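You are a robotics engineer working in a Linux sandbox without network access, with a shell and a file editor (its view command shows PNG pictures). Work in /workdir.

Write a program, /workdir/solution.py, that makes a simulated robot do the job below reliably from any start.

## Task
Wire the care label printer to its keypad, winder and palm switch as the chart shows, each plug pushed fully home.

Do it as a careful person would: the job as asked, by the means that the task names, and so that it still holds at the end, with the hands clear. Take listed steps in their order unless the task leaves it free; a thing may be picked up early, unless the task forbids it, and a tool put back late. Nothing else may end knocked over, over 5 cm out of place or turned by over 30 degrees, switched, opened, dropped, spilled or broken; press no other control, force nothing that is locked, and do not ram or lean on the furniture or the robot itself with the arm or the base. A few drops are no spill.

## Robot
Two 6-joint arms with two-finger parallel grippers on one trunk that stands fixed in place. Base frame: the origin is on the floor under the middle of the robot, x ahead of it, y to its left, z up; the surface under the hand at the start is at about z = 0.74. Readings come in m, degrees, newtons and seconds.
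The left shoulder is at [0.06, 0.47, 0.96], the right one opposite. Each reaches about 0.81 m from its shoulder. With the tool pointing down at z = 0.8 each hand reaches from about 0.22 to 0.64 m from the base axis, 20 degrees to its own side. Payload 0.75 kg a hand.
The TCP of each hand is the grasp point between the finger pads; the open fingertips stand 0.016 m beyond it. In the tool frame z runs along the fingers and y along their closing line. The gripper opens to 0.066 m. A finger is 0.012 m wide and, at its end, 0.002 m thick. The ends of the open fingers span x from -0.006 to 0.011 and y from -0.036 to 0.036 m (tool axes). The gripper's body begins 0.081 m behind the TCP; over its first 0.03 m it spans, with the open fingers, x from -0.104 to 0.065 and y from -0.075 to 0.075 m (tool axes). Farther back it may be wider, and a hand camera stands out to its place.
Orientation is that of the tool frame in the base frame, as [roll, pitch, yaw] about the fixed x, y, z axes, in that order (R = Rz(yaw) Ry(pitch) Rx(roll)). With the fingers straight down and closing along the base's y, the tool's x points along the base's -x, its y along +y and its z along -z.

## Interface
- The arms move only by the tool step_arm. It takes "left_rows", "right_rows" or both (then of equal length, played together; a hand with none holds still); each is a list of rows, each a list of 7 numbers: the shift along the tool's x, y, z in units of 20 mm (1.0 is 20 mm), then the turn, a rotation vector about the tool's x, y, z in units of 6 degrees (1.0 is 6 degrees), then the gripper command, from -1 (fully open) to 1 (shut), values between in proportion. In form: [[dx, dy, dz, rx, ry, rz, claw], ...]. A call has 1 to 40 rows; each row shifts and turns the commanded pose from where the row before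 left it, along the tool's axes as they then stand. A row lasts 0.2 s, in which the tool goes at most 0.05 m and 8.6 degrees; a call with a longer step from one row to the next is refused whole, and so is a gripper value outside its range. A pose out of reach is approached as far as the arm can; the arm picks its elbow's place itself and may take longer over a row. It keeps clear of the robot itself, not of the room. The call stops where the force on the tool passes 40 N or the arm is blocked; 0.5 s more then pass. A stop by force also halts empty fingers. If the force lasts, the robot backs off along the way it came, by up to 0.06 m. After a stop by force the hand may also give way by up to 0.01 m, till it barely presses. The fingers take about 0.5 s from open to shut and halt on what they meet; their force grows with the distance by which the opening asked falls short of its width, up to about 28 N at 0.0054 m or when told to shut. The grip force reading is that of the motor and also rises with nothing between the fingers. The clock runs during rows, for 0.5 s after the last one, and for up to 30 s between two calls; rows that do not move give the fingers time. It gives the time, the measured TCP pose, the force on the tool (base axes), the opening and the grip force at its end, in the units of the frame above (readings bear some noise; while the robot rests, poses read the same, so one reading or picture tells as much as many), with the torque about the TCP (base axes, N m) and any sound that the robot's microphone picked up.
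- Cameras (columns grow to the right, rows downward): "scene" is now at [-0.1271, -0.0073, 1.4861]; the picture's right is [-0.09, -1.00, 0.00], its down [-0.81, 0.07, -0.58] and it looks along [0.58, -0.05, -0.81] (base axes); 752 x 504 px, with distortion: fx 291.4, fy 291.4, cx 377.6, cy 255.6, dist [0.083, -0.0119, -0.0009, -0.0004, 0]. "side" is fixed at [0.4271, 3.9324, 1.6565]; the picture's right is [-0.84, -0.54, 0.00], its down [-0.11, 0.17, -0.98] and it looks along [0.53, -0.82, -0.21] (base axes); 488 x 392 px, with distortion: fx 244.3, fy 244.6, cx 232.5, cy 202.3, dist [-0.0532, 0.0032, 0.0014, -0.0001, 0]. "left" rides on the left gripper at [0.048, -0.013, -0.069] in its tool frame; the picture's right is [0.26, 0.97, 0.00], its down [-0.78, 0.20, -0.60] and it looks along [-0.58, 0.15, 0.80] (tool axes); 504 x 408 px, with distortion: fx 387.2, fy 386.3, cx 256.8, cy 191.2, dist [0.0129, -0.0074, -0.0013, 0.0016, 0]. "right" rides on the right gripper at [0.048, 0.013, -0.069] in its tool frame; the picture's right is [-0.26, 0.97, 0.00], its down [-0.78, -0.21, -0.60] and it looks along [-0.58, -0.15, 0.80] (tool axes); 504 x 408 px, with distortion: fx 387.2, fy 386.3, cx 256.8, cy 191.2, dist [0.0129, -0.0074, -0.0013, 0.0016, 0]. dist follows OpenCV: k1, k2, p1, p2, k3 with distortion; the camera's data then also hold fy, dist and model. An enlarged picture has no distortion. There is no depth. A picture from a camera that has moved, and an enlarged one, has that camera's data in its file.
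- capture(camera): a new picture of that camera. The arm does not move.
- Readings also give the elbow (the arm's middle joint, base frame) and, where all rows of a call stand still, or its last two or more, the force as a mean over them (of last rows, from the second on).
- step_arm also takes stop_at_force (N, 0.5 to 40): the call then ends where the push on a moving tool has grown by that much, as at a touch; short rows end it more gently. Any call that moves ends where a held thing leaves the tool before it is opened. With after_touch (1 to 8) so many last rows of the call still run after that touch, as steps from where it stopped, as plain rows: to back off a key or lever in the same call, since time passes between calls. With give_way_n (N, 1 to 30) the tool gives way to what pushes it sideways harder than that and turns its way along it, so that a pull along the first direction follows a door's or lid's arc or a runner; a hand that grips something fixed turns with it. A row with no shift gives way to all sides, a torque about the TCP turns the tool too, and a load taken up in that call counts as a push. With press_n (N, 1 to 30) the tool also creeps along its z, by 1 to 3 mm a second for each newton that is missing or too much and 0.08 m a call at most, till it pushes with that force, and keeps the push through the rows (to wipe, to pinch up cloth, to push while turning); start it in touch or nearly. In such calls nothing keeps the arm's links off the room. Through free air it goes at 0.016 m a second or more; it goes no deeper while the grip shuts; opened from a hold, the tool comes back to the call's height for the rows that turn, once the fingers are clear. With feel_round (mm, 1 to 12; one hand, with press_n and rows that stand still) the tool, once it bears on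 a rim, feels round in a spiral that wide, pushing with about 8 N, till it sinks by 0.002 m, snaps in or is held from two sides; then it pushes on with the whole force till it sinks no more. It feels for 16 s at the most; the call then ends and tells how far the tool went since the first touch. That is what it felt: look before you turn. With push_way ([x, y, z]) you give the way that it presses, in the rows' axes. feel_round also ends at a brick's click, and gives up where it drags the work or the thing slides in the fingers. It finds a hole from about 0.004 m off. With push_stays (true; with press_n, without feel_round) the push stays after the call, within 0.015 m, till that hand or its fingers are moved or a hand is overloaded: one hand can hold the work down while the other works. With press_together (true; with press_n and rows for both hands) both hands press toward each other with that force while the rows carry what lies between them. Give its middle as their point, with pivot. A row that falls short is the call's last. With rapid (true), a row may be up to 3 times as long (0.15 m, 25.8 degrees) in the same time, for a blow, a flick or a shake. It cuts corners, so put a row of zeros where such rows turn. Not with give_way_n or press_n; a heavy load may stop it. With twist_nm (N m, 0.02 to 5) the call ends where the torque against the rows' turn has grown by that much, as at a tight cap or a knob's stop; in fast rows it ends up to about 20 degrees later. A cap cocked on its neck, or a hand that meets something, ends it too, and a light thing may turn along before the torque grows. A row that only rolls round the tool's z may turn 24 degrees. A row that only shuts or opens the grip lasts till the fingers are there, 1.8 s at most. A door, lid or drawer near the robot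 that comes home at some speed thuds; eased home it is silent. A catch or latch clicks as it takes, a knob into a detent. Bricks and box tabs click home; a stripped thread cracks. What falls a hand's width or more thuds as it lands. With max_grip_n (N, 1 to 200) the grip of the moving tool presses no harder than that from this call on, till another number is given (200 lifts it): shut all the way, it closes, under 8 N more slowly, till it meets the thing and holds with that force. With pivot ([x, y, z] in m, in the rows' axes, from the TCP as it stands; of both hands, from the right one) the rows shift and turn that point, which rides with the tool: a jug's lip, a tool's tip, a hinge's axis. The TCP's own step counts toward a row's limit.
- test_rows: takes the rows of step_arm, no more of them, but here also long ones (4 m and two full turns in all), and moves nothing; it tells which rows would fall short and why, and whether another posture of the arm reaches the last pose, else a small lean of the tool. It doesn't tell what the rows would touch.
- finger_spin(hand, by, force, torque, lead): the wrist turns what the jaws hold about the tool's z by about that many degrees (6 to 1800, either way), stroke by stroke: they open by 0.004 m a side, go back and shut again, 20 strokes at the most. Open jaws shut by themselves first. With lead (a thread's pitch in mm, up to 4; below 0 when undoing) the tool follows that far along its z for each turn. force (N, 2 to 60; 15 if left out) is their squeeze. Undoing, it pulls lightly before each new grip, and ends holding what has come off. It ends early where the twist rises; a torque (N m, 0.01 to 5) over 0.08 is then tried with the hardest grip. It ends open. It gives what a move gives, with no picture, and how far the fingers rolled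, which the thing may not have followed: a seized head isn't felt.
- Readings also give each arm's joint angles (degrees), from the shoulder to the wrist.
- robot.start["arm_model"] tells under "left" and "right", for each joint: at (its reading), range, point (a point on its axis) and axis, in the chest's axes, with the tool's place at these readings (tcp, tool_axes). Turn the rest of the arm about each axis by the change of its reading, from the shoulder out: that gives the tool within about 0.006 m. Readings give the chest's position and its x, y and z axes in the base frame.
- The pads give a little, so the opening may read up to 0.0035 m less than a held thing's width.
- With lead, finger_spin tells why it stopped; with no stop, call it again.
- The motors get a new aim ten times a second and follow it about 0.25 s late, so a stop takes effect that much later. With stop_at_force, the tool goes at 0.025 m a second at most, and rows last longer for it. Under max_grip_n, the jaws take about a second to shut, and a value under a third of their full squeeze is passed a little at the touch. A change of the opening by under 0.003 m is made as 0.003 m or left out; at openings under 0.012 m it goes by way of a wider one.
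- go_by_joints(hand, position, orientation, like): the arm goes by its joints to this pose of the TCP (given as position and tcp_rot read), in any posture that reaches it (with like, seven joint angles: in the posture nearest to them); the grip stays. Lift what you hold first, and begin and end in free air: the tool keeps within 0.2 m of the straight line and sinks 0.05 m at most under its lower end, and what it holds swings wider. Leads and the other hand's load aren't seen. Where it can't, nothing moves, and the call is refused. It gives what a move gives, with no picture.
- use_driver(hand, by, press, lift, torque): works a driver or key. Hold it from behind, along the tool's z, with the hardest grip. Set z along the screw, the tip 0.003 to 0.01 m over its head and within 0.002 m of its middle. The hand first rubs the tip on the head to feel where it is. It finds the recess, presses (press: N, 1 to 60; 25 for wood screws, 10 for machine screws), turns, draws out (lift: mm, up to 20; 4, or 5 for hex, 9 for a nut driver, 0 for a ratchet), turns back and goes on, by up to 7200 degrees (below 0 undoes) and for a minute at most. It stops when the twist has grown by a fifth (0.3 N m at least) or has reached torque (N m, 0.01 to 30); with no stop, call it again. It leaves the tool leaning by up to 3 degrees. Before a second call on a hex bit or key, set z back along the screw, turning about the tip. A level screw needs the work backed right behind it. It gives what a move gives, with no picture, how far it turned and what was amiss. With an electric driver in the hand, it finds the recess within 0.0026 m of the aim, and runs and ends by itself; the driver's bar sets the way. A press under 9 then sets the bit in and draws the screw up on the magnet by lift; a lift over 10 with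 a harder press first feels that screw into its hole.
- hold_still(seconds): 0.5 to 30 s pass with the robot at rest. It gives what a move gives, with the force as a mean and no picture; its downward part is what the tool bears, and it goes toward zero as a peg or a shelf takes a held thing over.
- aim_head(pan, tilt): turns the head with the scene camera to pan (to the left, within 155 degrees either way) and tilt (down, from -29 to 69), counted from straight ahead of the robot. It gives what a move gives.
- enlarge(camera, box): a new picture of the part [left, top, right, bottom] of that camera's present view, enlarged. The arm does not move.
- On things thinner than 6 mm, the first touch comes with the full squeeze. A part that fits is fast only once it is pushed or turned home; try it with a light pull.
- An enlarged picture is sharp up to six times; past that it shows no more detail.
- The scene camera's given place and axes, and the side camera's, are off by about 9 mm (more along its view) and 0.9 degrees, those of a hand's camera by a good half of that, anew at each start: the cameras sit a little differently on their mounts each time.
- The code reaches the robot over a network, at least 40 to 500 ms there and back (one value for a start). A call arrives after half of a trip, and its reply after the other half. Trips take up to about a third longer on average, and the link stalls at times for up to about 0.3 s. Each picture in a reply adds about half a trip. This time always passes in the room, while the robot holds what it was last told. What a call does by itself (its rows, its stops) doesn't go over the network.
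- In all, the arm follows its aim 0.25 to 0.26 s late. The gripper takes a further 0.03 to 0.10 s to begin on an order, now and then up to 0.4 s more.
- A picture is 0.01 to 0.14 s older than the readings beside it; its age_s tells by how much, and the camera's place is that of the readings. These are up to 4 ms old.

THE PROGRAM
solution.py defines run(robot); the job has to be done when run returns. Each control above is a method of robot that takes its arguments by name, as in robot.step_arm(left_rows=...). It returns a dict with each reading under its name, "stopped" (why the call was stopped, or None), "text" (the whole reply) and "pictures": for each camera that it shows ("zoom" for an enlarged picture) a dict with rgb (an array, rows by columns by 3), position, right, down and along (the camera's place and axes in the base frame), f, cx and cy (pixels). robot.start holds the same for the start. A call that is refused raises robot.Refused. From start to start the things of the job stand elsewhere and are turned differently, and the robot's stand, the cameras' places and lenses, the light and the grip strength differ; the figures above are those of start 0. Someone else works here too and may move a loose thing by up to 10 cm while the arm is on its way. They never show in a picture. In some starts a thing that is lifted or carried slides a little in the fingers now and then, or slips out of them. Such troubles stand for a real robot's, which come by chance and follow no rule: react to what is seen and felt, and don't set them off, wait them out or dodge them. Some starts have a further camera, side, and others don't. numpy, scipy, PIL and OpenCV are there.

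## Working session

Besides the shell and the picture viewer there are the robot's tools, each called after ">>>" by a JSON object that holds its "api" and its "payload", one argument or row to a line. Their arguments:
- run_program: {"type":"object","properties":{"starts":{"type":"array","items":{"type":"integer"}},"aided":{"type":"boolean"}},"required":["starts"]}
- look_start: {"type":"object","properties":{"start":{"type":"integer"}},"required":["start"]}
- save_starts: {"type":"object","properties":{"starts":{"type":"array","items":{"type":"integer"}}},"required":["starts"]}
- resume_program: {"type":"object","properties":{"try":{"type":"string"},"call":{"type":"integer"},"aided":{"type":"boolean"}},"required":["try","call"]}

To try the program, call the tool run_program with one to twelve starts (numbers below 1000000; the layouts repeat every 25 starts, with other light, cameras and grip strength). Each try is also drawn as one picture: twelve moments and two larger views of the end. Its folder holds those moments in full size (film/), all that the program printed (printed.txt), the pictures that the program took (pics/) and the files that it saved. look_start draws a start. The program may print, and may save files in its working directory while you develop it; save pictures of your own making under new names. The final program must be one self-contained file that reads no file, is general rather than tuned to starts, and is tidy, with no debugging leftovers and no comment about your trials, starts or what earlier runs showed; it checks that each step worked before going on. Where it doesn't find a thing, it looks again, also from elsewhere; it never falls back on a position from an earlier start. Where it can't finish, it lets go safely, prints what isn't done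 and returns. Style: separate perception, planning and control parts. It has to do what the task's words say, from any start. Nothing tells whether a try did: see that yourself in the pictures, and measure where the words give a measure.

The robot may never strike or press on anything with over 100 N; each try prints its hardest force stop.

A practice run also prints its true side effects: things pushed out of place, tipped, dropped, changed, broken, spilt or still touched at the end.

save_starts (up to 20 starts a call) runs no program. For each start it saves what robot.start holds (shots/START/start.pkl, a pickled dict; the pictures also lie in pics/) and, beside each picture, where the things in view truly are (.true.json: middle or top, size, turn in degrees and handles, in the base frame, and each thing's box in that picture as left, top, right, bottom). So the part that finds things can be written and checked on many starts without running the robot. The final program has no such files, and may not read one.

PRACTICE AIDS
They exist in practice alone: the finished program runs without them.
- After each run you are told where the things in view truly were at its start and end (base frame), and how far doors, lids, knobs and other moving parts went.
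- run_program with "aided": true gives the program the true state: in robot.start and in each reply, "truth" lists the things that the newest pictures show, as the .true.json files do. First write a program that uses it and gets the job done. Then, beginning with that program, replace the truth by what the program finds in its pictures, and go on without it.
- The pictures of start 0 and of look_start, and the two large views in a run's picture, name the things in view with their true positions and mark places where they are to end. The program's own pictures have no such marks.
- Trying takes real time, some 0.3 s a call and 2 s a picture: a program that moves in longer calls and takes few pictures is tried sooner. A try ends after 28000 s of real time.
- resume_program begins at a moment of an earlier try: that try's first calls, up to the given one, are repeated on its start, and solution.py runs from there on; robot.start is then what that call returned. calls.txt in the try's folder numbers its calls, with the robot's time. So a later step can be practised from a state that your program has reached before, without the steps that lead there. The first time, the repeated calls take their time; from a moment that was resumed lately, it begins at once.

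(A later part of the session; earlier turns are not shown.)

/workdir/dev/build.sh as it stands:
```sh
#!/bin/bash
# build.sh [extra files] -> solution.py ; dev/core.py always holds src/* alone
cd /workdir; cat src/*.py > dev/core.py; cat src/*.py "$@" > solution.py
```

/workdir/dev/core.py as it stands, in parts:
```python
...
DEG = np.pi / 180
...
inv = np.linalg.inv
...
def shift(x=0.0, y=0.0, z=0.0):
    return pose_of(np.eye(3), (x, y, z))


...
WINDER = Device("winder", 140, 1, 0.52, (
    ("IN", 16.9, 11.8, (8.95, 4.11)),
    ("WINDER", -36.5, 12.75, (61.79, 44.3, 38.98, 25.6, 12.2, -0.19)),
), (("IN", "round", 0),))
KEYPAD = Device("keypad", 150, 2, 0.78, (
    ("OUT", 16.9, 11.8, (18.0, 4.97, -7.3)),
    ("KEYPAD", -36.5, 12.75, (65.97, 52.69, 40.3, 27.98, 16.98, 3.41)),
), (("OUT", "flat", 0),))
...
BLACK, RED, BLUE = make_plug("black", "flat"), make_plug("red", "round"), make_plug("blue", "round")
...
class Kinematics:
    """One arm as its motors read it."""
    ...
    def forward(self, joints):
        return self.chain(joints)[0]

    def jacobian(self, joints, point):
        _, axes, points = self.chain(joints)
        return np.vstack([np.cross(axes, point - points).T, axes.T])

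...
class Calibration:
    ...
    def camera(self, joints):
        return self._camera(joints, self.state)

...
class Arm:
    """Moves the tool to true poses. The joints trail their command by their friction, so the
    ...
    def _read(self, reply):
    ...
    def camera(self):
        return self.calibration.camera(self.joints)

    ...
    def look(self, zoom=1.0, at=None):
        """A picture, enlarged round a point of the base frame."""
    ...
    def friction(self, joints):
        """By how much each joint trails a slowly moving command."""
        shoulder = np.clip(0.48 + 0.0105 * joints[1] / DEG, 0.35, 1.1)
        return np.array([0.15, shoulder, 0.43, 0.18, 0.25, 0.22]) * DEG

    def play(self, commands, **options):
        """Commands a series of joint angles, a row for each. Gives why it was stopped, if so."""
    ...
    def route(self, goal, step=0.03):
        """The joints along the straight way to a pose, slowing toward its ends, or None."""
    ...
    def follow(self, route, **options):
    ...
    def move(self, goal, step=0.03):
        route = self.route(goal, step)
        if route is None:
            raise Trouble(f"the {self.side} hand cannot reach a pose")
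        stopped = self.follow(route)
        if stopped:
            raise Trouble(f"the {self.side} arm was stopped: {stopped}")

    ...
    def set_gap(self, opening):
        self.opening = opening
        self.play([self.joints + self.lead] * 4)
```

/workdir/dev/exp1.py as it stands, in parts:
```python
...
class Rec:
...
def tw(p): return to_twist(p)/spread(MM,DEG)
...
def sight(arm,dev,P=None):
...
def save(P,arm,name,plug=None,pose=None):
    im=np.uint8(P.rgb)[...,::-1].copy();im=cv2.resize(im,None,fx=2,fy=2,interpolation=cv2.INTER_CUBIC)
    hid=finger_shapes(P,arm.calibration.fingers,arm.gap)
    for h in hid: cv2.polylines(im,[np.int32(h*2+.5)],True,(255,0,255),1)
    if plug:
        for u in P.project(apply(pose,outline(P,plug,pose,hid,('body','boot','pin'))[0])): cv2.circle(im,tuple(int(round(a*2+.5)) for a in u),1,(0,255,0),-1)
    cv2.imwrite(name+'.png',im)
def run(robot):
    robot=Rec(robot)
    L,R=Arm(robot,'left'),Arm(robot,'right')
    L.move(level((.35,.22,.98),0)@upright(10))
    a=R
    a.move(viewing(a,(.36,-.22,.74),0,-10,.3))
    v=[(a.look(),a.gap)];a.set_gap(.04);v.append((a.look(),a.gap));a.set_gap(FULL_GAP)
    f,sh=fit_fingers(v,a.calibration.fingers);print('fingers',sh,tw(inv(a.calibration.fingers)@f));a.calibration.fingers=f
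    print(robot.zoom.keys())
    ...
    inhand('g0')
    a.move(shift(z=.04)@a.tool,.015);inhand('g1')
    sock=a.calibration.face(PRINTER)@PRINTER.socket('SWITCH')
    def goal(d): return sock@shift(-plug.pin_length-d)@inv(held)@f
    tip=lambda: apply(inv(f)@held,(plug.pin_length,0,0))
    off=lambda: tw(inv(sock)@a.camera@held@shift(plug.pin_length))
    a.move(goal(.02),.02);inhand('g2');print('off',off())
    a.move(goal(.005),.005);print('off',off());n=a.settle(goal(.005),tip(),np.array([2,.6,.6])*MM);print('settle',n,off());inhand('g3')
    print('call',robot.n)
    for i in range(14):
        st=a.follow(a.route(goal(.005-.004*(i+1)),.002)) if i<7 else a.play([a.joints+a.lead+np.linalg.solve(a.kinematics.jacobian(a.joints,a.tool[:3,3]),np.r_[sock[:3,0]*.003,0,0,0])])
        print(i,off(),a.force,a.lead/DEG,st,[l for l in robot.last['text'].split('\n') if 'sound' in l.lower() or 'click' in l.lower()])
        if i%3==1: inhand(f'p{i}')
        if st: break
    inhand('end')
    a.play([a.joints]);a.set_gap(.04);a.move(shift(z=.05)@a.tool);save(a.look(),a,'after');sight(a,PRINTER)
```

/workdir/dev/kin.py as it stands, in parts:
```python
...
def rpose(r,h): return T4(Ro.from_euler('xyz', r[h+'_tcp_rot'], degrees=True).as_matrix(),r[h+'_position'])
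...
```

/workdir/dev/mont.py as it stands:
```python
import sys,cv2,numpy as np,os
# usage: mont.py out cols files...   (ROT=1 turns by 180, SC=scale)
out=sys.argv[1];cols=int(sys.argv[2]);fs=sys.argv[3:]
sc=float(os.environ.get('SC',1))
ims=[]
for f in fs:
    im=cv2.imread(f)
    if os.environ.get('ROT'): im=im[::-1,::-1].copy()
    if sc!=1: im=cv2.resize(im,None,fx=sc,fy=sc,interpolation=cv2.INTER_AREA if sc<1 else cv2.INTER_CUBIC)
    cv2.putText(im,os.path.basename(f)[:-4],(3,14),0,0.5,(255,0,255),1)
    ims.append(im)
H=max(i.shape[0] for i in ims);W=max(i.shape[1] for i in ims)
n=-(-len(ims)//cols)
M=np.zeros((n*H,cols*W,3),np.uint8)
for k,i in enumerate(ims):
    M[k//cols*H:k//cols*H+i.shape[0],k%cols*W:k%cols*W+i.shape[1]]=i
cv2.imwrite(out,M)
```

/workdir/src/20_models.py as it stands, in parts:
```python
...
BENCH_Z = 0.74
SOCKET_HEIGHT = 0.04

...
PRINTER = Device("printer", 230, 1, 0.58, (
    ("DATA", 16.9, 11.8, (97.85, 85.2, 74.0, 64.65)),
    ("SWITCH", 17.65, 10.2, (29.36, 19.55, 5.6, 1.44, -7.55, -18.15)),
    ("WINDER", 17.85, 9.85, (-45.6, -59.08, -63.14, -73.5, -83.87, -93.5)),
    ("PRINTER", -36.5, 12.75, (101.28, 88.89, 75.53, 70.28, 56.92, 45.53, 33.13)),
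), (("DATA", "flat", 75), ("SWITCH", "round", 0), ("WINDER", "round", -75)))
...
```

View /workdir/v/a.png

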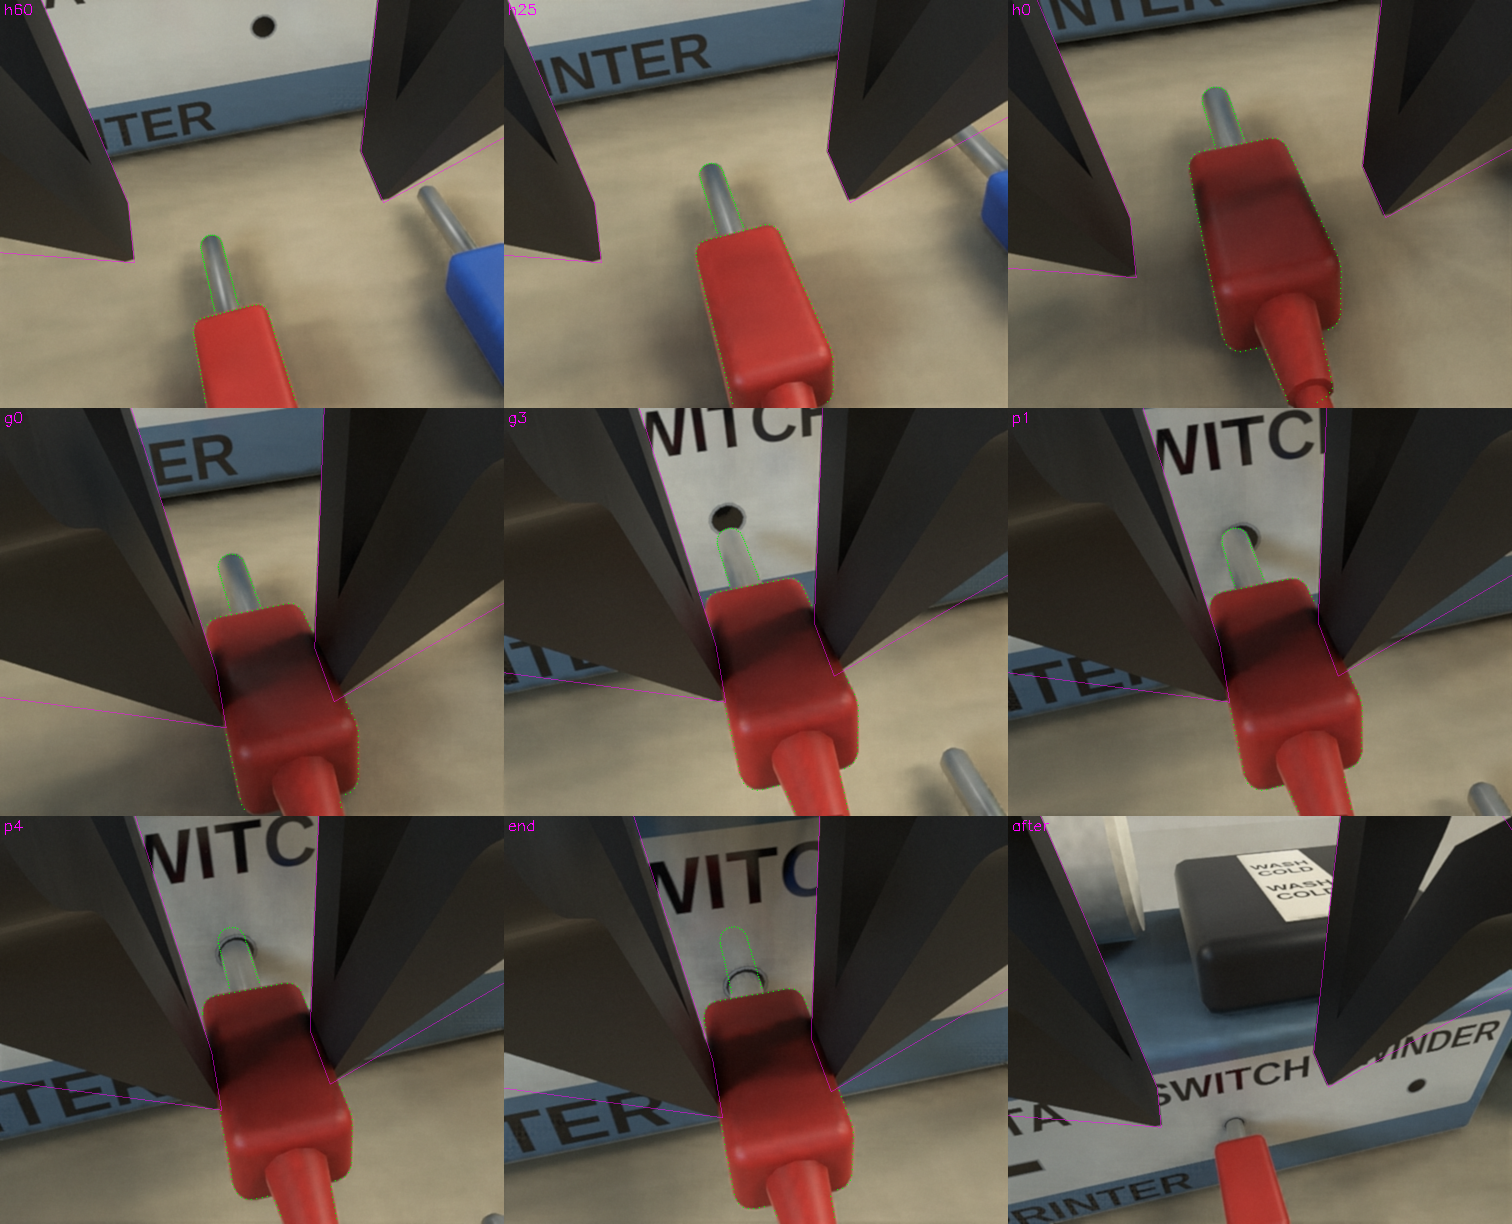

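View /workdir/runs/007_start1/film.png

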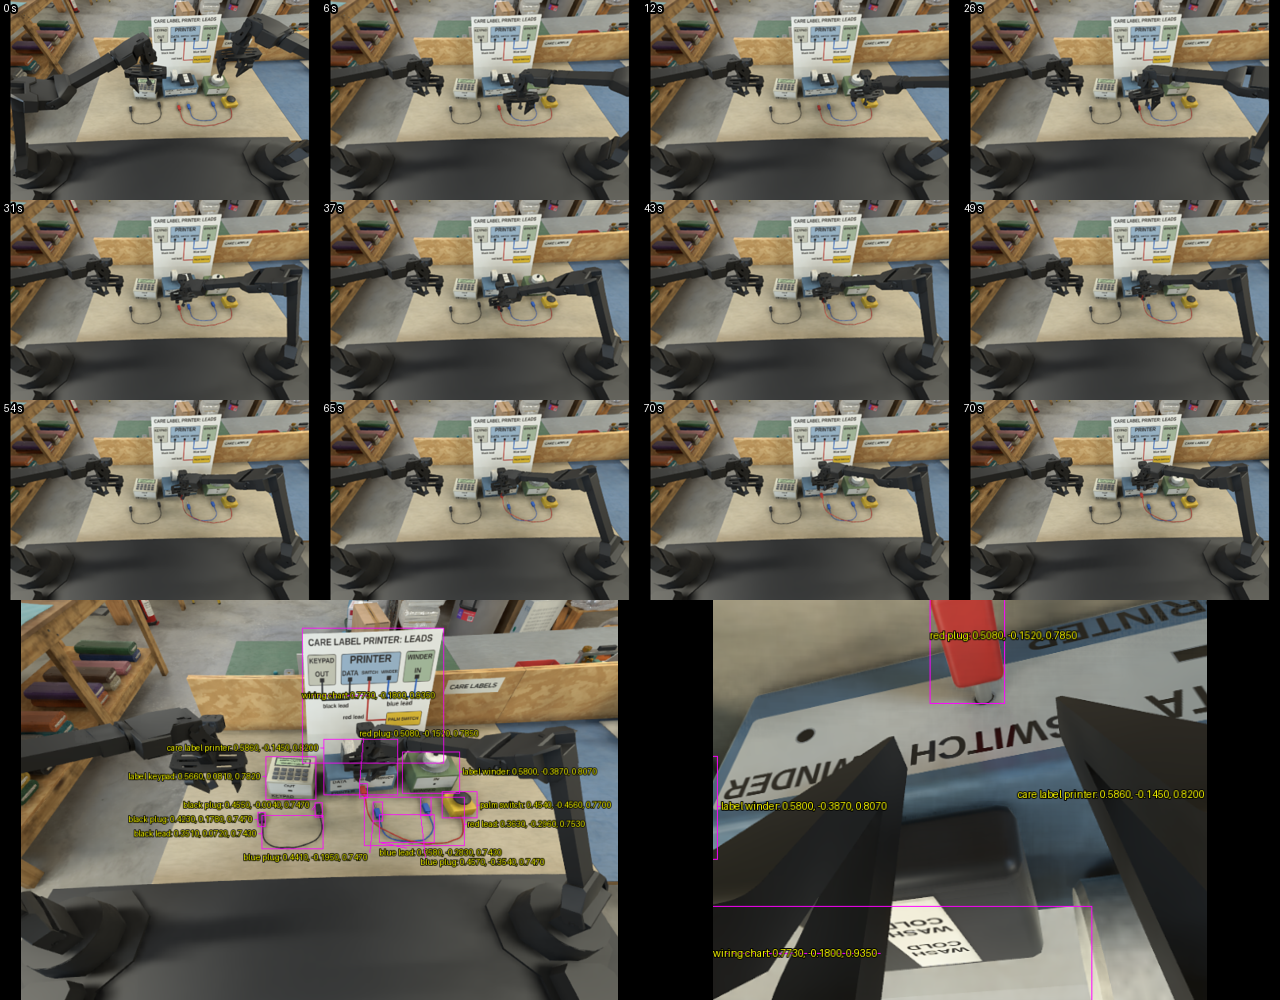

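```bash
cd /workdir; sed -i 's/^SOCKET_HEIGHT = 0.04$/SOCKET_HEIGHT = 0.045/' src/20_models.py
python3 - <<'E'
s=open('dev/exp1.py').read()
a=s.index("    print('call',robot.n)")
s=s[:a]+'''    def rep(tag):
        r=robot.last
        t=[x for x in robot.enlarge(camera='right',box=[0,0,504,408]).get('truth',[]) if x['name']=='red plug']
        print(tag,off(),a.force,r['right_wrist_torque'],a.lead/DEG,r['stopped'],[(x['centre'],x['yaw'],x['tilt']) for x in t],[l for l in r['text'].split('\\n') if not l.startswith(('left_','right_','time','chest','head'))],r['time'])
        LOG.append((tag,a.joints,a.lead.copy(),a.force,r['right_wrist_torque']))
    def hold(t):
        a._read(robot.hold_still(seconds=t));rep('hold')
    LOG=[]
    rep('stand');hold(2);hold(10)
    a.follow(a.route(goal(-.017),.003));rep('in')
    pickle.dump((a.calibration,a.lead,held,sock,robot.start),open('/workdir/dev/st.pkl','wb'));print('call',robot.n)
    base=a.joints+a.lead
    K=np.array([150,300,250,100,120,30.])
    for F in (5,10,15,20,25,30):
        tau=a.kinematics.jacobian(a.joints,(a.camera@held)[:3,3])[:3].T@(sock[:3,0]*F)
        st=a.play([a.joints+tau/K+np.sign(tau)*a.friction(a.joints)]*3);rep(F)
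        if st: break
    hold(5)
    pickle.dump((LOG,a.kinematics),open('log.pkl','wb'))
    save(a.look(1.5,(a.camera@held)[:3,3]),a,'end')
    a.play([a.joints]);rep('relax');a.set_gap(.04);a.move(shift(z=.05)@a.tool);rep('after');save(a.look(),a,'after');sight(a,PRINTER)
'''
s=s.replace(",.78)",",.785)").replace(",.78])",",.785])")
open('dev/exp2.py','w').write(s)
E
dev/build.sh dev/exp2.py; python3 -c "import solution"
```

```text
(no output)
```

>>> {"api": "run_program", "payload": {
  "starts": [1],
  "aided": true
}}

```text
start 1: the program crashed; ended at 60 s after 42 calls; force stops 0; side effects: cl red a is still touched; picture: runs/008_start1/film.png
truly, at the start (base frame, m): black lead middle [0.351, 0.072, 0.743]; black plug middle [0.423, 0.178, 0.747], turned -80.0 degrees; black plug middle [0.455, -0.004, 0.747], turned -80.0 degrees; blue lead middle [0.358, -0.283, 0.743]; blue plug middle [0.441, -0.195, 0.747], turned -84.0 degrees; blue plug middle [0.457, -0.354, 0.747], turned -84.0 degrees; red lead middle [0.329, -0.295, 0.743]; red plug middle [0.434, -0.131, 0.747], turned -83.0 degrees; palm switch middle [0.454, -0.456, 0.77], turned -83.0 degrees; label winder middle [0.58, -0.387, 0.807], turned -88.0 degrees; label keypad middle [0.566, 0.081, 0.782], turned -96.0 degrees; care label printer middle [0.586, -0.145, 0.82], turned -85.0 degrees
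truly, at the end (base frame, m): black lead middle [0.351, 0.072, 0.743]; black plug middle [0.423, 0.178, 0.747], turned -80.0 degrees; black plug middle [0.455, -0.004, 0.747], turned -80.0 degrees; blue lead middle [0.358, -0.283, 0.743]; blue plug middle [0.441, -0.195, 0.747], turned -84.0 degrees; blue plug middle [0.457, -0.354, 0.747], turned -84.0 degrees; red lead middle [0.358, -0.297, 0.753]; red plug middle [0.498, -0.152, 0.786], turned -87.0 degrees; care label printer middle [0.586, -0.145, 0.82], turned -85.0 degrees; label keypad middle [0.566, 0.081, 0.782], turned -96.0 degrees; label winder middle [0.58, -0.387, 0.807], turned -88.0 degrees; wiring chart middle [0.773, -0.18, 0.935], turned -89.0 degrees; palm switch middle [0.454, -0.456, 0.77], turned -83.0 degrees
.  ] 4.497831941625969
[-0.    0.02 -0.13 -1.59 -0.44 -0.57] [ 0.03 -0.68  0.2 ] [-0.22 -0.47  0.29 -0.35 -0.   -0.01] -0.4549432041971914
black 0.98 [463.03  -9.4  743.73] -80.56796930791539
blue 1.0 [ 447.71 -201.82  744.19] -84.72391619179098
red 0.99 [ 441.35 -137.19  743.65] -83.29414154742926
err [-2.93  1.35 -0.07 -0.18 -0.03  0.68]
plug 1.0 [-1.13  1.16 -2.17  0.05 -1.72  0.24]
err [ 1.54 -0.5   0.67 -0.02  0.26 -0.32]
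plug 1.0 [-0.01  0.22 -0.65 -0.11 -0.75 -0.26]
err [-0.68 -1.06 -2.99  0.05  0.09  0.35]
settle 1 [-0.58  0.69 -0.06  0.18 -0.1  -0.13]
plug 0.9457364341085271 [ 0.52  0.02 -1.    0.59 -1.45  0.42]
gap 0.017 23.0 27
held g0 0.9 [-0.28  0.25 -0.73  0.55 -1.88  1.62] 0.017 [-2.4 -2.9  2.5]
held g1 0.9 [-0.46  0.29 -0.41  1.   -2.58  1.62] 0.017 [-0.2  0.7 -5.5]
held g2 0.89 [-0.62  0.34 -0.53  1.45 -1.86  1.6 ] 0.017 [-7.4 -5.3  1. ]
off [-22.11  -0.18  -2.37   0.19   1.07   0.42]
off [-4.19 -0.88  0.63 -0.16 -0.03 -0.09]
settle 1 [-4.74 -0.31  0.53 -0.16 -0.03 -0.19]
held g3 0.91 [-0.46  0.34 -0.61  1.57 -2.04  1.65] 0.017 [-5.6 -6.   1.8]
stand [-4.59 -0.3   0.55 -0.04 -0.21 -0.15] [-5.6 -6.   1.8] [0.17, -0.05, 0.01] [ 0.13  0.9  -0.43  0.02 -0.03 -0.51] None [([0.482, -0.154, 0.786], -85.0, 89)] ["right joints allow a turn about the tool's z of: [120.0, -220.0]"] 43.3
hold [-4.44  0.12  0.63 -0.14 -0.31  0.02] [-2.5 -3.2  2.4] [-0.01, 0.09, -0.04] [ 0.13  0.9  -0.43  0.02 -0.03 -0.51] None [([0.482, -0.154, 0.786], -85.0, 89)] [] 46.1
hold [-4.16  1.01  0.02 -0.15 -0.41  0.13] [-2.8 -2.   1.6] [-0.03, 0.04, -0.02] [ 0.13  0.9  -0.43  0.02 -0.03 -0.51] None [([0.482, -0.153, 0.786], -86.0, 89)] [] 56.8
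in [11.67  0.33 -0.58 -0.07  0.36 -0.72] [-11.5  -8.1   4.3] [0.08, -0.32, 0.06] [-0.6   0.9  -0.43  0.26  0.25 -0.22] None [([0.498, -0.152, 0.786], -87.0, 89)] ["right joints allow a turn about the tool's z of: [120.0, -220.0]"] 59.9
Traceback (most recent call last):
  File "solution.py", line 967, in run
    pickle.dump((a.calibration,a.lead,held,sock,robot.start),open('/workdir/dev/st.pkl','wb'));print('call',robot.n)
    ~~~~~~~~~~~^^^^^^^^^^^^^^^^^^^^^^^^^^^^^^^^^^^^^^^^^^^^^^^^^^^^^^^^^^^^^^^^^^^^^^^^^^^^^^^
_pickle.PicklingError: Can't pickle <class '<run_path>.Calibration'>: import of module '<run_path>' failed
```

```bash
cd /workdir; python3 - <<'E'
s=open('dev/exp2.py').read()
s=s.replace("pickle.dump((a.calibration,a.lead,held,sock,robot.start),open('/workdir/dev/st.pkl','wb'))","c=a.calibration;pickle.dump((c.state,c.covariance,{k.name:v for k,v in c.slots.items()},f,a.lead,held,sock,dict(robot.start)),open('st.pkl','wb'))")
s=s.replace("pickle.dump((LOG,a.kinematics)","pickle.dump((LOG,robot.start['arm_model'])")
s=s.replace("rep('stand');hold(2);hold(10)","rep('stand')")
open('dev/exp2.py','w').write(s)
E
dev/build.sh dev/exp2.py; python3 -c "import solution"
```

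```text
(no output)
```

>>> {"api": "run_program", "payload": {
  "starts": [1],
  "aided": true
}}

```text
start 1: the program crashed; ended at 60 s after 54 calls; force stops 0; side effects: cl red a is still touched; picture: runs/009_start1/film.png
truly, at the start (base frame, m): black lead middle [0.351, 0.072, 0.743]; black plug middle [0.423, 0.178, 0.747], turned -80.0 degrees; black plug middle [0.455, -0.004, 0.747], turned -80.0 degrees; blue lead middle [0.358, -0.283, 0.743]; blue plug middle [0.441, -0.195, 0.747], turned -84.0 degrees; blue plug middle [0.457, -0.354, 0.747], turned -84.0 degrees; red lead middle [0.329, -0.295, 0.743]; red plug middle [0.434, -0.131, 0.747], turned -83.0 degrees; palm switch middle [0.454, -0.456, 0.77], turned -83.0 degrees; label winder middle [0.58, -0.387, 0.807], turned -88.0 degrees; label keypad middle [0.566, 0.081, 0.782], turned -96.0 degrees; care label printer middle [0.586, -0.145, 0.82], turned -85.0 degrees
truly, at the end (base frame, m): black lead middle [0.351, 0.072, 0.743]; black plug middle [0.423, 0.178, 0.747], turned -80.0 degrees; black plug middle [0.455, -0.004, 0.747], turned -80.0 degrees; blue lead middle [0.358, -0.283, 0.743]; blue plug middle [0.441, -0.195, 0.747], turned -84.0 degrees; blue plug middle [0.457, -0.354, 0.747], turned -84.0 degrees; red lead middle [0.365, -0.294, 0.757]; red plug middle [0.509, -0.149, 0.79], turned -87.0 degrees; care label printer middle [0.591, -0.144, 0.822], turned -86.0 degrees; label keypad middle [0.566, 0.081, 0.782], turned -96.0 degrees; label winder middle [0.58, -0.387, 0.807], turned -88.0 degrees; wiring chart middle [0.773, -0.18, 0.935], turned -89.0 degrees; palm switch middle [0.454, -0.456, 0.77], turned -83.0 degrees
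 -220.0]"] 46.9
call 38
5 [13.7   0.39 -0.84  0.2   0.42 -0.03] [-7.7 -3.1 -7.1] [-0.02, 0.14, -0.02] [-0.55 -1.01 -0.72 -0.68 -0.52  0.24] None [([0.5, -0.152, 0.786], -86.0, 89)] ["right joints allow a turn about the tool's z of: [130.0, -220.0]"] 48.1
10 [13.93  0.45 -0.92  0.48  0.72  0.05] [-13.3  -7.   -7.4] [-0.1, 0.24, -0.06] [-1.01 -1.18 -0.98 -1.45 -1.01  0.45] None [([0.5, -0.152, 0.786], -86.0, 89)] ["right joints allow a turn about the tool's z of: [130.0, -220.0]"] 49.4
15 [15.99  0.7  -0.17  0.86  0.41  0.07] [-13.2  -5.8  -8. ] [-0.21, 0.34, -0.04] [-1.56 -1.31 -1.42 -1.16 -0.83 -0.11] None [([0.502, -0.152, 0.786], -86.0, 88)] ["right joints allow a turn about the tool's z of: [130.0, -220.0]"] 50.6
20 [16.45  0.77 -0.07  1.14  0.51  0.16] [-25.  -12.8  -8.5] [0.07, 0.06, -0.05] [-2.11 -1.42 -1.8  -1.77 -1.51  0.2 ] None [([0.502, -0.152, 0.786], -86.0, 87)] ["right joints allow a turn about the tool's z of: [130.0, -220.0]"] 51.9
25 [17.02  1.54  0.22  1.33  0.4   0.13] [-25.   -9.6  -8. ] [-0.25, 0.32, -0.11] [-2.8  -1.61 -2.08 -1.65 -1.87 -0.36] None [([0.503, -0.152, 0.787], -86.0, 87)] ["right joints allow a turn about the tool's z of: [130.0, -220.0]"] 53.1
30 [21.24  3.44  3.65  1.97 -0.11  0.24] [-25.1  -9.3  -7.1] [-0.23, 0.47, -0.19] [-3.11 -1.73 -1.94 -2.22 -2.04  0.15] None [([0.506, -0.149, 0.789], -87.0, 86)] ["right joints allow a turn about the tool's z of: [130.0, -220.0]"] 54.4
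hold [23.65  3.73  5.1   2.34 -0.63 -0.01] [-19.4  -5.5  -9. ] [-0.13, 0.61, -0.23] [-3.11 -1.73 -1.94 -2.22 -2.04  0.15] None [([0.509, -0.149, 0.79], -87.0, 86)] [] 60.0
Traceback (most recent call last):
  File "solution.py", line 977, in run
    a.play([a.joints]);rep('relax');a.set_gap(.04);a.move(shift(z=.05)@a.tool);rep('after');save(a.look(),a,'after');sight(a,PRINTER)
    ~~~~~~^^^^^^^^^^^^
  File "solution.py", line 800, in play
    reply = self.robot.step_arm(**{self.side + "_rows": rows}, **options)
  File "solution.py", line 876, in f
    r=getattr(s.robot,name)(**kw);s.n+=1
Refused: row 1 steps farther than a row can; nothing moved
```

```bash
cd /workdir; tail -n 22 runs/009_start1/printed.txt | head -12 | cut -c1-200; python3 - <<'E'
import sys,pickle; sys.path.insert(0,'dev')
from core import *
np.set_printoptions(precision=2, suppress=True, linewidth=220)
LOG,am=pickle.load(open('runs/009_start1/log.pkl','rb'))
k=Kinematics(am['right'],shift(z=.96))
for tag,q,lead,F,T in LOG:
    J=k.jacobian(q,k.forward(q)[:3,3])
    print(tag,q/DEG,'lead',lead/DEG,'tau',-J.T@np.r_[F,T])
print(J)
E
cd runs/009_start1; ROT=1 SC=0.7 python3 ../../dev/mont.py ../../v/a.png 2 g3.png end.png
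```

```text
20 [16.45  0.77 -0.07  1.14  0.51  0.16] [-25.  -12.8  -8.5] [0.07, 0.06, -0.05] [-2.11 -1.42 -1.8  -1.77 -1.51  0.2 ] None [([0.502, -0.152, 0.786], -86.0, 87)] ["right joints allow a turn about the 
25 [17.02  1.54  0.22  1.33  0.4   0.13] [-25.   -9.6  -8. ] [-0.25, 0.32, -0.11] [-2.8  -1.61 -2.08 -1.65 -1.87 -0.36] None [([0.503, -0.152, 0.787], -86.0, 87)] ["right joints allow a turn about the
30 [21.24  3.44  3.65  1.97 -0.11  0.24] [-25.1  -9.3  -7.1] [-0.23, 0.47, -0.19] [-3.11 -1.73 -1.94 -2.22 -2.04  0.15] None [([0.506, -0.149, 0.789], -87.0, 86)] ["right joints allow a turn about the
hold [23.65  3.73  5.1   2.34 -0.63 -0.01] [-19.4  -5.5  -9. ] [-0.13, 0.61, -0.23] [-3.11 -1.73 -1.94 -2.22 -2.04  0.15] None [([0.509, -0.149, 0.79], -87.0, 86)] [] 60.0
Traceback (most recent call last):
  File "solution.py", line 977, in run
    a.play([a.joints]);rep('relax');a.set_gap(.04);a.move(shift(z=.05)@a.tool);rep('after');save(a.look(),a,'after');sight(a,PRINTER)
    ~~~~~~^^^^^^^^^^^^
stand [ 41.13  36.71  89.67 -16.36  41.16  49.48] lead [-0.1   0.91 -0.43 -0.37  0.03  0.41] tau [ 0.3  -0.24 -2.63 -0.09 -1.49  0.04]
in [ 39.85  39.46  84.33 -14.9   43.72  47.09] lead [-0.38  0.9  -0.43 -0.13  0.25 -0.22] tau [-0.31  0.8  -3.59 -0.26 -2.41 -0.04]
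5 [ 39.72  39.44  84.28 -14.69  43.64  46.61] lead [-0.55 -1.01 -0.72 -0.68 -0.52  0.24] tau [-1.05 -5.2  -5.05 -0.77 -1.82 -0.02]
10 [ 39.53  39.45  84.14 -13.99  43.72  45.9 ] lead [-1.01 -1.18 -0.98 -1.45 -1.01  0.45] tau [-1.08 -6.6  -7.7  -0.99 -3.27 -0.04]
15 [ 39.36  39.46  84.09 -13.86  43.25  45.72] lead [-1.56 -1.31 -1.42 -1.16 -0.83 -0.11] tau [-1.58 -6.94 -7.73 -1.05 -3.25  0.01]
20 [ 39.2   39.43  84.07 -13.39  43.12  45.22] lead [-2.11 -1.42 -1.8  -1.77 -1.51  0.2 ] tau [ -2.22  -9.03 -12.34  -1.59  -5.44  -0.07]
25 [ 39.2   39.47  83.99 -13.31  42.98  45.25] lead [-2.8  -1.61 -2.08 -1.65 -1.87 -0.36] tau [ -3.57  -8.83 -11.87  -1.83  -5.37  -0.05]
30 [ 38.98  39.48  83.41 -12.92  42.65  44.76] lead [-3.11 -1.73 -1.94 -2.22 -2.04  0.15] tau [ -3.67  -8.4  -11.63  -1.93  -5.42  -0.14]
hold [ 38.9   39.47  83.33 -13.12  42.16  45.17] lead [-3.11 -1.73 -1.94 -2.22 -2.04  0.15] tau [-3.49 -8.39 -9.85 -1.93 -4.26 -0.21]
[[-0.32 -0.12 -0.27 -0.09 -0.13 -0.  ]
 [ 0.44 -0.1  -0.22  0.09 -0.15 -0.  ]
 [ 0.   -0.54 -0.31 -0.03 -0.05 -0.  ]
 [ 0.   -0.63 -0.63  0.65 -0.71  0.3 ]
 [ 0.    0.78  0.78  0.53  0.68  0.05]
 [ 1.    0.   -0.   -0.54 -0.19 -0.95]]
```

View /workdir/v/a.png

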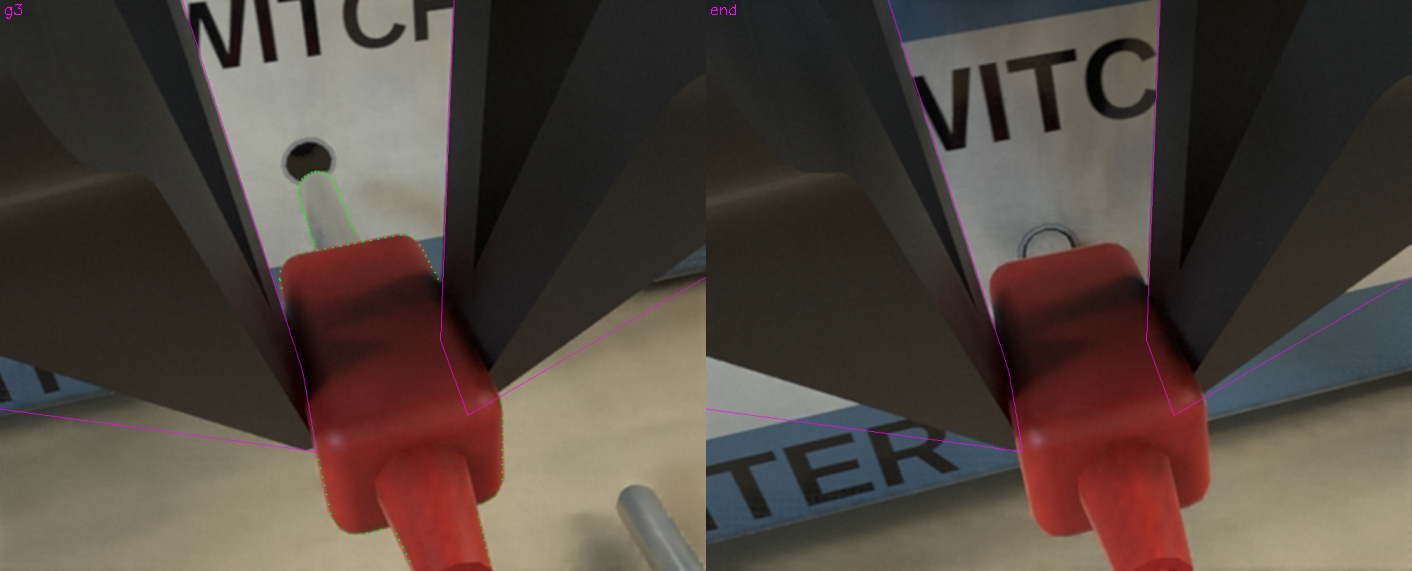

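```bash
cd /workdir; cat > dev/stiff.py <<'E'
import sys,pickle; sys.path.insert(0,'dev')
import numpy as np, kin, glob
np.set_printoptions(precision=2, suppress=True, linewidth=220)
log,pics,am,T=pickle.load(open('runs/006_start2/data.pkl','rb'))
h='right';k=kin.Kin(am[h]);prev=None
for i,(hh,p,R,r) in enumerate(log):
    if hh!=h: continue
    q=k.ik(kin.rpose(r,h),kin.rq(r,h));qc=k.ik(kin.T4(R,p),q)
    _,J,_,_=k.fk(q,True);F=np.array(r[h+'_ft_force']);Tq=np.array(r[h+'_wrist_torque'])
    if (i<102 and i%25 in(2,3,4,10,16,22)) or 127<=i<141:
        print(i,'lag',np.degrees(qc-q),'dq',np.degrees(q-prev),'F',F,'T',Tq,'tau3',-J[:3,:3].T@F)
    prev=q
E
python3 dev/stiff.py
```

```text
2 lag [ 0.    0.07 -0.04  0.23 -0.76 -0.25] dq [ 1.15  0.06 -0.07 -0.28 -0.04  0.35] F [-4.3 -5.2  2.3] T [-0.12  0.14 -0.1 ] tau3 [ 0.45  0.29 -1.77]
3 lag [ 0.06  0.06 -0.01  0.19 -0.75 -0.11] dq [-0.02  0.01 -0.04  0.04 -0.01 -0.15] F [-4.  -4.8  1.6] T [-0.1   0.15 -0.09] tau3 [ 0.4   0.01 -1.79]
4 lag [ 0.07  0.06 -0.04  0.34 -0.69 -0.25] dq [ 0.03  0.    0.03 -0.15 -0.06  0.14] F [-3.5 -4.4  1.8] T [-0.09  0.14 -0.11] tau3 [ 0.42  0.19 -1.51]
10 lag [ 0.27  0.03  0.1  -0.06 -0.74  0.22] dq [ 0.01 -0.07  0.09  0.01 -0.05 -0.08] F [-3.  -4.9  1.4] T [-0.06 -0.04  0.01] tau3 [ 0.76 -0.01 -1.64]
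16 lag [ 0.19 -0.05  0.25  0.17 -0.5   0.05] dq [ 0.01  0.01 -0.02  0.    0.01  0.  ] F [-2.8 -3.   0.7] T [ 0.02  0.1  -0.03] tau3 [ 0.14 -0.15 -1.27]
22 lag [ 0.08 -0.05  0.25  0.31 -0.47 -0.38] dq [ 0.05  0.02 -0.05  0.    0.05  0.04] F [-2.8 -3.5  1.1] T [ 0.12 -0.01  0.  ] tau3 [ 0.3  -0.01 -1.29]
27 lag [ 0.01  0.12  0.4   0.07 -0.69  0.26] dq [-1.91  1.75  0.    0.13 -0.16 -0.16] F [-2.3 -2.8  2.7] T [-0.13  0.05 -0.09] tau3 [ 0.27  0.8  -0.58]
28 lag [ 0.03 -0.06  0.49 -0.02 -0.81  0.41] dq [-0.02  0.22 -0.1   0.09  0.12 -0.15] F [-6.3 -6.6  1.1] T [ 0.14 -0.1   0.06] tau3 [ 0.37 -0.71 -3.07]
29 lag [ 0.01 -0.07  0.42  0.1  -0.77  0.27] dq [ 0.01  0.07  0.07 -0.12 -0.04  0.14] F [-5.1 -6.3  1. ] T [ 0.08 -0.02  0.  ] tau3 [ 0.64 -0.63 -2.72]
35 lag [-0.06  0.13  0.46  0.29 -0.53 -0.14] dq [ 0.02  0.03 -0.03 -0.1  -0.07  0.28] F [-0.9 -1.5  3. ] T [-0.13  0.15 -0.09] tau3 [0.25 1.19 0.2 ]
41 lag [-0.01  0.19  0.48  0.24 -0.37 -0.11] dq [ 0.01  0.    0.04 -0.08 -0.17  0.08] F [2.  0.5 4.3] T [-0.1   0.15 -0.1 ] tau3 [0.45 2.28 1.83]
47 lag [ 0.01  0.1   0.38  0.11 -0.54 -0.01] dq [ 0.    0.01  0.   -0.01 -0.01  0.01] F [-2.1 -2.5  2.7] T [-0.02 -0.04  0.02] tau3 [ 0.23  0.81 -0.48]
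52 lag [ 0.01 -1.39  0.76  0.21 -0.4  -0.1 ] dq [-0.01 -1.67  1.19 -0.14  0.01  0.08] F [ 6.8  7.4 -4.1] T [-0.15  0.08 -0.06] tau3 [-0.5  -0.57  2.6 ]
53 lag [-0.   -1.31  0.64  0.25 -0.32 -0.16] dq [ 0.01 -0.08  0.17 -0.04 -0.08  0.06] F [ 7.2  8.4 -3.1] T [-0.16  0.07 -0.05] tau3 [-0.73  0.04  3.26]
54 lag [ 0.01 -1.29  0.65  0.26 -0.3  -0.15] dq [-0.02 -0.02  0.04 -0.   -0.02 -0.01] F [ 6.   7.7 -3.8] T [-0.21  0.06  0.01] tau3 [-0.85 -0.47  2.57]
60 lag [-0.02 -1.14  0.6   0.29 -0.48 -0.25] dq [ 0.03 -0.03  0.06 -0.14 -0.06  0.15] F [ 5.1  5.5 -2. ] T [-0.11  0.09 -0.11] tau3 [-0.36  0.09  2.25]
66 lag [-0.03 -1.09  0.72  0.34 -0.36 -0.34] dq [ 0.01  0.02 -0.06  0.01  0.04 -0.01] F [ 5.1  5.  -2. ] T [-0.09  0.14 -0.09] tau3 [-0.18  0.04  2.12]
72 lag [-0.   -1.03  0.46  0.07 -0.13 -0.13] dq [-0.    0.03  0.04  0.5   0.31 -0.47] F [ 2.  -0.3 -1.6] T [0.15 0.   0.02] tau3 [ 0.72 -0.59 -0.01]
77 lag [ 0.03 -0.89 -0.37  0.23  0.25 -0.06] dq [-0.07 -0.07 -1.72  0.1   0.97 -0.29] F [-1.7 -1.5 -4. ] T [ 0.16 -0.1   0.08] tau3 [ 0.   -2.18 -1.94]
78 lag [ 0.   -0.87 -0.35  0.35  0.35 -0.16] dq [ 0.03 -0.02 -0.03 -0.11  0.01  0.1 ] F [-1.2 -2.8 -3.7] T [ 0.15 -0.12  0.02] tau3 [ 0.62 -2.11 -2.09]
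79 lag [ 0.01 -0.89 -0.24  0.31  0.37 -0.1 ] dq [-0.01  0.02 -0.11  0.04  0.08 -0.06] F [-0.9 -1.5 -3.1] T [ 0.1  -0.09  0.03] tau3 [ 0.25 -1.68 -1.5 ]
85 lag [-0.02 -0.85  0.22  0.28  0.03 -0.46] dq [0. 0. 0. 0. 0. 0.] F [ 2.8  4.1 -0.9] T [-0.1   0.06 -0.07] tau3 [-0.59  0.2   1.54]
91 lag [-0.02 -0.82  0.17  0.11 -0.39 -0.21] dq [-0.01  0.03 -0.08  0.26  1.   -0.32] F [-2.  -3.7 -1.3] T [ 0.15 -0.11  0.09] tau3 [ 0.69 -1.13 -1.85]
97 lag [-0.06 -0.77  0.23  0.2   0.14 -0.29] dq [-0.   -0.01 -0.    0.01  0.01 -0.01] F [ 0.7  1.6 -2.1] T [ 0.18 -0.06 -0.01] tau3 [-0.35 -0.77  0.02]
127 lag [-0.52 -0.98  0.35 -0.22 -0.03 -0.6 ] dq [-0.37 -0.42  0.33 -0.02 -0.6  -1.05] F [ 8.   2.5 -3.8] T [-0.05  0.19 -0.03] tau3 [-0.31 -0.44  2.37]
128 lag [-0.35  0.13 -0.36  0.83  0.12 -0.72] dq [ 33.25  13.13 -26.37  -5.32  23.92  38.06] F [-4.5 -6.1  1.5] T [ 0.12 -0.08  0.08] tau3 [ 0.75 -0.19 -2.29]
129 lag [-0.1   0.02 -0.26  0.88  0.22 -0.56] dq [ 0.54  1.71 -1.3   1.95  1.9   1.84] F [-6.  -6.6  0.9] T [ 0.12 -0.11  0.12] tau3 [ 0.38 -0.73 -3.01]
130 lag [ 0.01 -0.08 -0.02  0.43  0.14 -0.06] dq [ 0.3   0.89 -0.85  1.44  1.08  0.51] F [-6.2 -7.3  1.8] T [ 0.12 -0.11  0.06] tau3 [ 0.52 -0.44 -3.02]
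131 lag [-0.03 -0.12  0.06  0.37 -0.08  0.03] dq [ 0.23  0.44 -0.37  0.57  0.72  0.41] F [-5.9 -6.8  0.1] T [ 0.13 -0.17  0.08] tau3 [ 0.42 -1.19 -3.29]
132 lag [-0.48 -1.77  0.95  0.33 -0.66 -0.83] dq [-1.75 -2.75  2.41 -5.46 -4.91 -4.64] F [ 7.2  6.8 -3. ] T [-0.1   0.16 -0.11] tau3 [-0.2  -0.26  2.68]
133 lag [-0.31 -1.48  0.54  0.18 -0.08 -0.65] dq [-0.57 -1.09  1.01 -0.85 -1.58 -1.18] F [ 6.5  6.9 -3.5] T [-0.11  0.11 -0.14] tau3 [-0.51 -0.61  2.35]
134 lag [-0.33 -1.49  0.47  0.36  0.04 -0.69] dq [-0.18 -0.39  0.36 -0.69 -0.62 -0.47] F [ 7.5  8.4 -4.3] T [-0.11  0.17 -0.09] tau3 [-0.78 -0.82  2.73]
135 lag [-0.06 -0.1   0.01  0.4  -0.23 -0.33] dq [ 1.93  3.01 -2.83  5.46  5.77  5.14] F [-2.8 -3.9  2. ] T [-0.12  0.05 -0.05] tau3 [ 0.46  0.33 -1.19]
136 lag [ 0.02 -0.08 -0.01  0.44 -0.11 -0.15] dq [ 0.33  0.78 -0.59  0.97  0.89  0.81] F [-4.2 -5.8  0. ] T [ 0.   -0.07  0.07] tau3 [ 0.65 -0.96 -2.62]
137 lag [ 0.01 -0.11 -0.    0.51 -0.23 -0.15] dq [ 0.21  0.43 -0.3   0.43  0.61  0.5 ] F [-5.6 -7.2  0.6] T [ 0.13 -0.16  0.09] tau3 [ 0.66 -0.97 -3.2 ]
138 lag [-0.29 -1.62  0.79  0.37 -0.49 -0.79] dq [-1.9  -2.9   2.5  -5.36 -5.23 -4.86] F [ 7.   7.8 -3.2] T [-0.12  0.1  -0.09] tau3 [-0.65 -0.29  2.84]
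139 lag [-0.28 -1.71  1.11 -0.11 -0.85 -0.22] dq [-0.41 -0.7   0.28 -0.52 -0.65 -1.57] F [ 7.2  6.6 -2.8] T [-0.08  0.08 -0.11] tau3 [-0.18 -0.24  2.65]
140 lag [-0.4  -1.7   0.97  0.12 -0.71 -0.39] dq [-0.08 -0.42  0.44 -0.73 -0.63 -0.33] F [ 6.5  7.6 -3.1] T [-0.12  0.13 -0.13] tau3 [-0.79 -0.38  2.63]
```

```bash
cd /workdir; sed -n 33,40p runs/009_start1/calls.txt; python3 - <<'E'
s=open('dev/exp1.py').read()
open('dev/common.py','w').write(s[:s.index('def run(robot):')]+'''
def restore(robot,path):
    state,cov,slots,f,lead,held,sock,start=pickle.load(open(path,'rb'))
    now=robot.start;rec=Rec(robot);rec.start=start
    a=Arm(rec,'right');c=a.calibration;c.state,c.covariance,c.fingers=state,cov,f
    c.slots={d:slots[d.name] for d in (PRINTER,WINDER,KEYPAD) if d.name in slots}
    a._read(now);a.lead=lead;a.opening=0;rec.last=now
    return rec,a,held,sock
def reporter(robot,a,held,sock,plug):
    def rep(tag):
        r=robot.last
        T=robot.enlarge(camera=a.side,box=[0,0,504,408]).get('truth',[])
        t=[x for x in T if x['name']==plug.colour+' plug' and x['centre'][2]>.77]+[x for x in T if 'printer' in x['name']]
        print(tag,tw(inv(sock)@a.camera@held@shift(plug.pin_length)),'F',sock[:3,:3].T@a.force,r[a.side+'_wrist_torque'],r['stopped'] or '',[(x['centre'],x['yaw'],x['tilt']) for x in t],[l for l in r['text'].split('\\n') if not l.startswith(('left','right','time','chest','head','stopped'))] or '',r['time'])
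    return rep
''')
E
cat > dev/exp3.py <<'E'
def run(robot):
    robot,a,held,sock=restore(robot,'/workdir/runs/009_start1/st.pkl');rep=reporter(robot,a,held,sock,RED)
    rep('start')
    way=list(map(float,a.kinematics.forward(a.joints)[:3,:3].T@sock[:3,0]))
    for F in (5,10,10,15,15,20):
        try:
            a._read(robot.step_arm(right_rows=[[0,0,0,0,0,0,1]]*10,press_n=F,push_way=way,give_way_n=1));rep(F)
        except robot.Refused as e: print(e);break
        if robot.last['stopped']: break
    save(a.look(1.5,(a.camera@held)[:3,3]),a,'end')
E
dev/build.sh dev/common.py dev/exp3.py
```

```text
33 41.6 s enlarge
34 43.5 s step_arm
35 43.5 s enlarge
36 43.7 s enlarge
37 46.9 s step_arm
38 46.9 s enlarge
39 48.1 s step_arm
40 48.2 s enlarge
```

>>> {"api": "resume_program", "payload": {
  "try": "009_start1",
  "call": 37,
  "aided": true
}}

```text
start 1: the program ran to its end; ended at 60 s after 12 calls; force stops 1, the hardest at 40 N; side effects: cl red a is still touched; picture: runs/010_start1/film.png
truly, at the start (base frame, m): black lead middle [0.351, 0.072, 0.743]; black plug middle [0.423, 0.178, 0.747], turned -80.0 degrees; black plug middle [0.455, -0.004, 0.747], turned -80.0 degrees; blue lead middle [0.358, -0.283, 0.743]; blue plug middle [0.441, -0.195, 0.747], turned -84.0 degrees; blue plug middle [0.457, -0.354, 0.747], turned -84.0 degrees; red lead middle [0.329, -0.295, 0.743]; red plug middle [0.434, -0.131, 0.747], turned -83.0 degrees; palm switch middle [0.454, -0.456, 0.77], turned -83.0 degrees; label winder middle [0.58, -0.387, 0.807], turned -88.0 degrees; label keypad middle [0.566, 0.081, 0.782], turned -96.0 degrees; care label printer middle [0.586, -0.145, 0.82], turned -85.0 degrees
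truly, at the end (base frame, m): black lead middle [0.351, 0.072, 0.743]; black plug middle [0.423, 0.178, 0.747], turned -80.0 degrees; black plug middle [0.455, -0.004, 0.747], turned -80.0 degrees; blue lead middle [0.358, -0.283, 0.743]; blue plug middle [0.441, -0.195, 0.747], turned -84.0 degrees; blue plug middle [0.457, -0.354, 0.747], turned -84.0 degrees; red lead middle [0.369, -0.296, 0.754]; red plug middle [0.518, -0.151, 0.785], turned -85.0 degrees; care label printer middle [0.586, -0.145, 0.82], turned -85.0 degrees; label keypad middle [0.566, 0.081, 0.782], turned -96.0 degrees; label winder middle [0.58, -0.387, 0.807], turned -88.0 degrees; wiring chart middle [0.773, -0.18, 0.935], turned -89.0 degrees; palm switch middle [0.454, -0.456, 0.77], turned -83.0 degrees
start [12.72  0.38 -1.33  0.11  0.42 -0.26] F [-13.35  -7.89   5.1 ] [0.11, -0.33, -0.02]  [([0.499, -0.152, 0.785], -86.0, 89), ([0.586, -0.145, 0.82], -85.0, 0)]  46.9
5 [13.8   0.49 -1.   -0.09  0.62 -0.04] F [-11.05  -5.36   4.4 ] [0.05, -0.2, -0.01]  [([0.5, -0.152, 0.786], -86.0, 89), ([0.586, -0.145, 0.82], -85.0, 0)]  49.5
10 [20.6   0.61 -2.21 -0.4   1.42  0.23] F [-20.83 -10.02   5.7 ] [0.13, -0.26, -0.03]  [([0.507, -0.152, 0.785], -86.0, 89), ([0.586, -0.145, 0.82], -85.0, 0)]  52.2
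10 [21.04  0.72 -2.28 -0.51  1.72  0.49] F [-12.36  -2.96   5.3 ] [-0.2, 0.1, -0.15]  [([0.507, -0.152, 0.785], -85.0, 89), ([0.586, -0.145, 0.82], -85.0, 0)]  54.9
15 [32.52  0.92 -3.7  -0.76  2.52  0.87] F [-18.49  -5.59   5.8 ] [-0.13, 0.02, -0.09]  [([0.518, -0.151, 0.785], -85.0, 90), ([0.586, -0.145, 0.82], -85.0, 0)] ['heard: snap'] 57.5
15 [32.43  0.85 -5.03 -1.17  3.92  1.02] F [1.37 0.8  3.3 ] [0.08, -0.24, 0.03] stopped in row 10 (right hand): the force on the tool passed its limit at 40 N (the readings are from after the stop); the commanded pose is now the measured one [([0.518, -0.151, 0.785], -85.0, 90), ([0.586, -0.145, 0.82], -85.0, 0)] ['stops so far: 1, the hardest at 40 N'] 60.1
```

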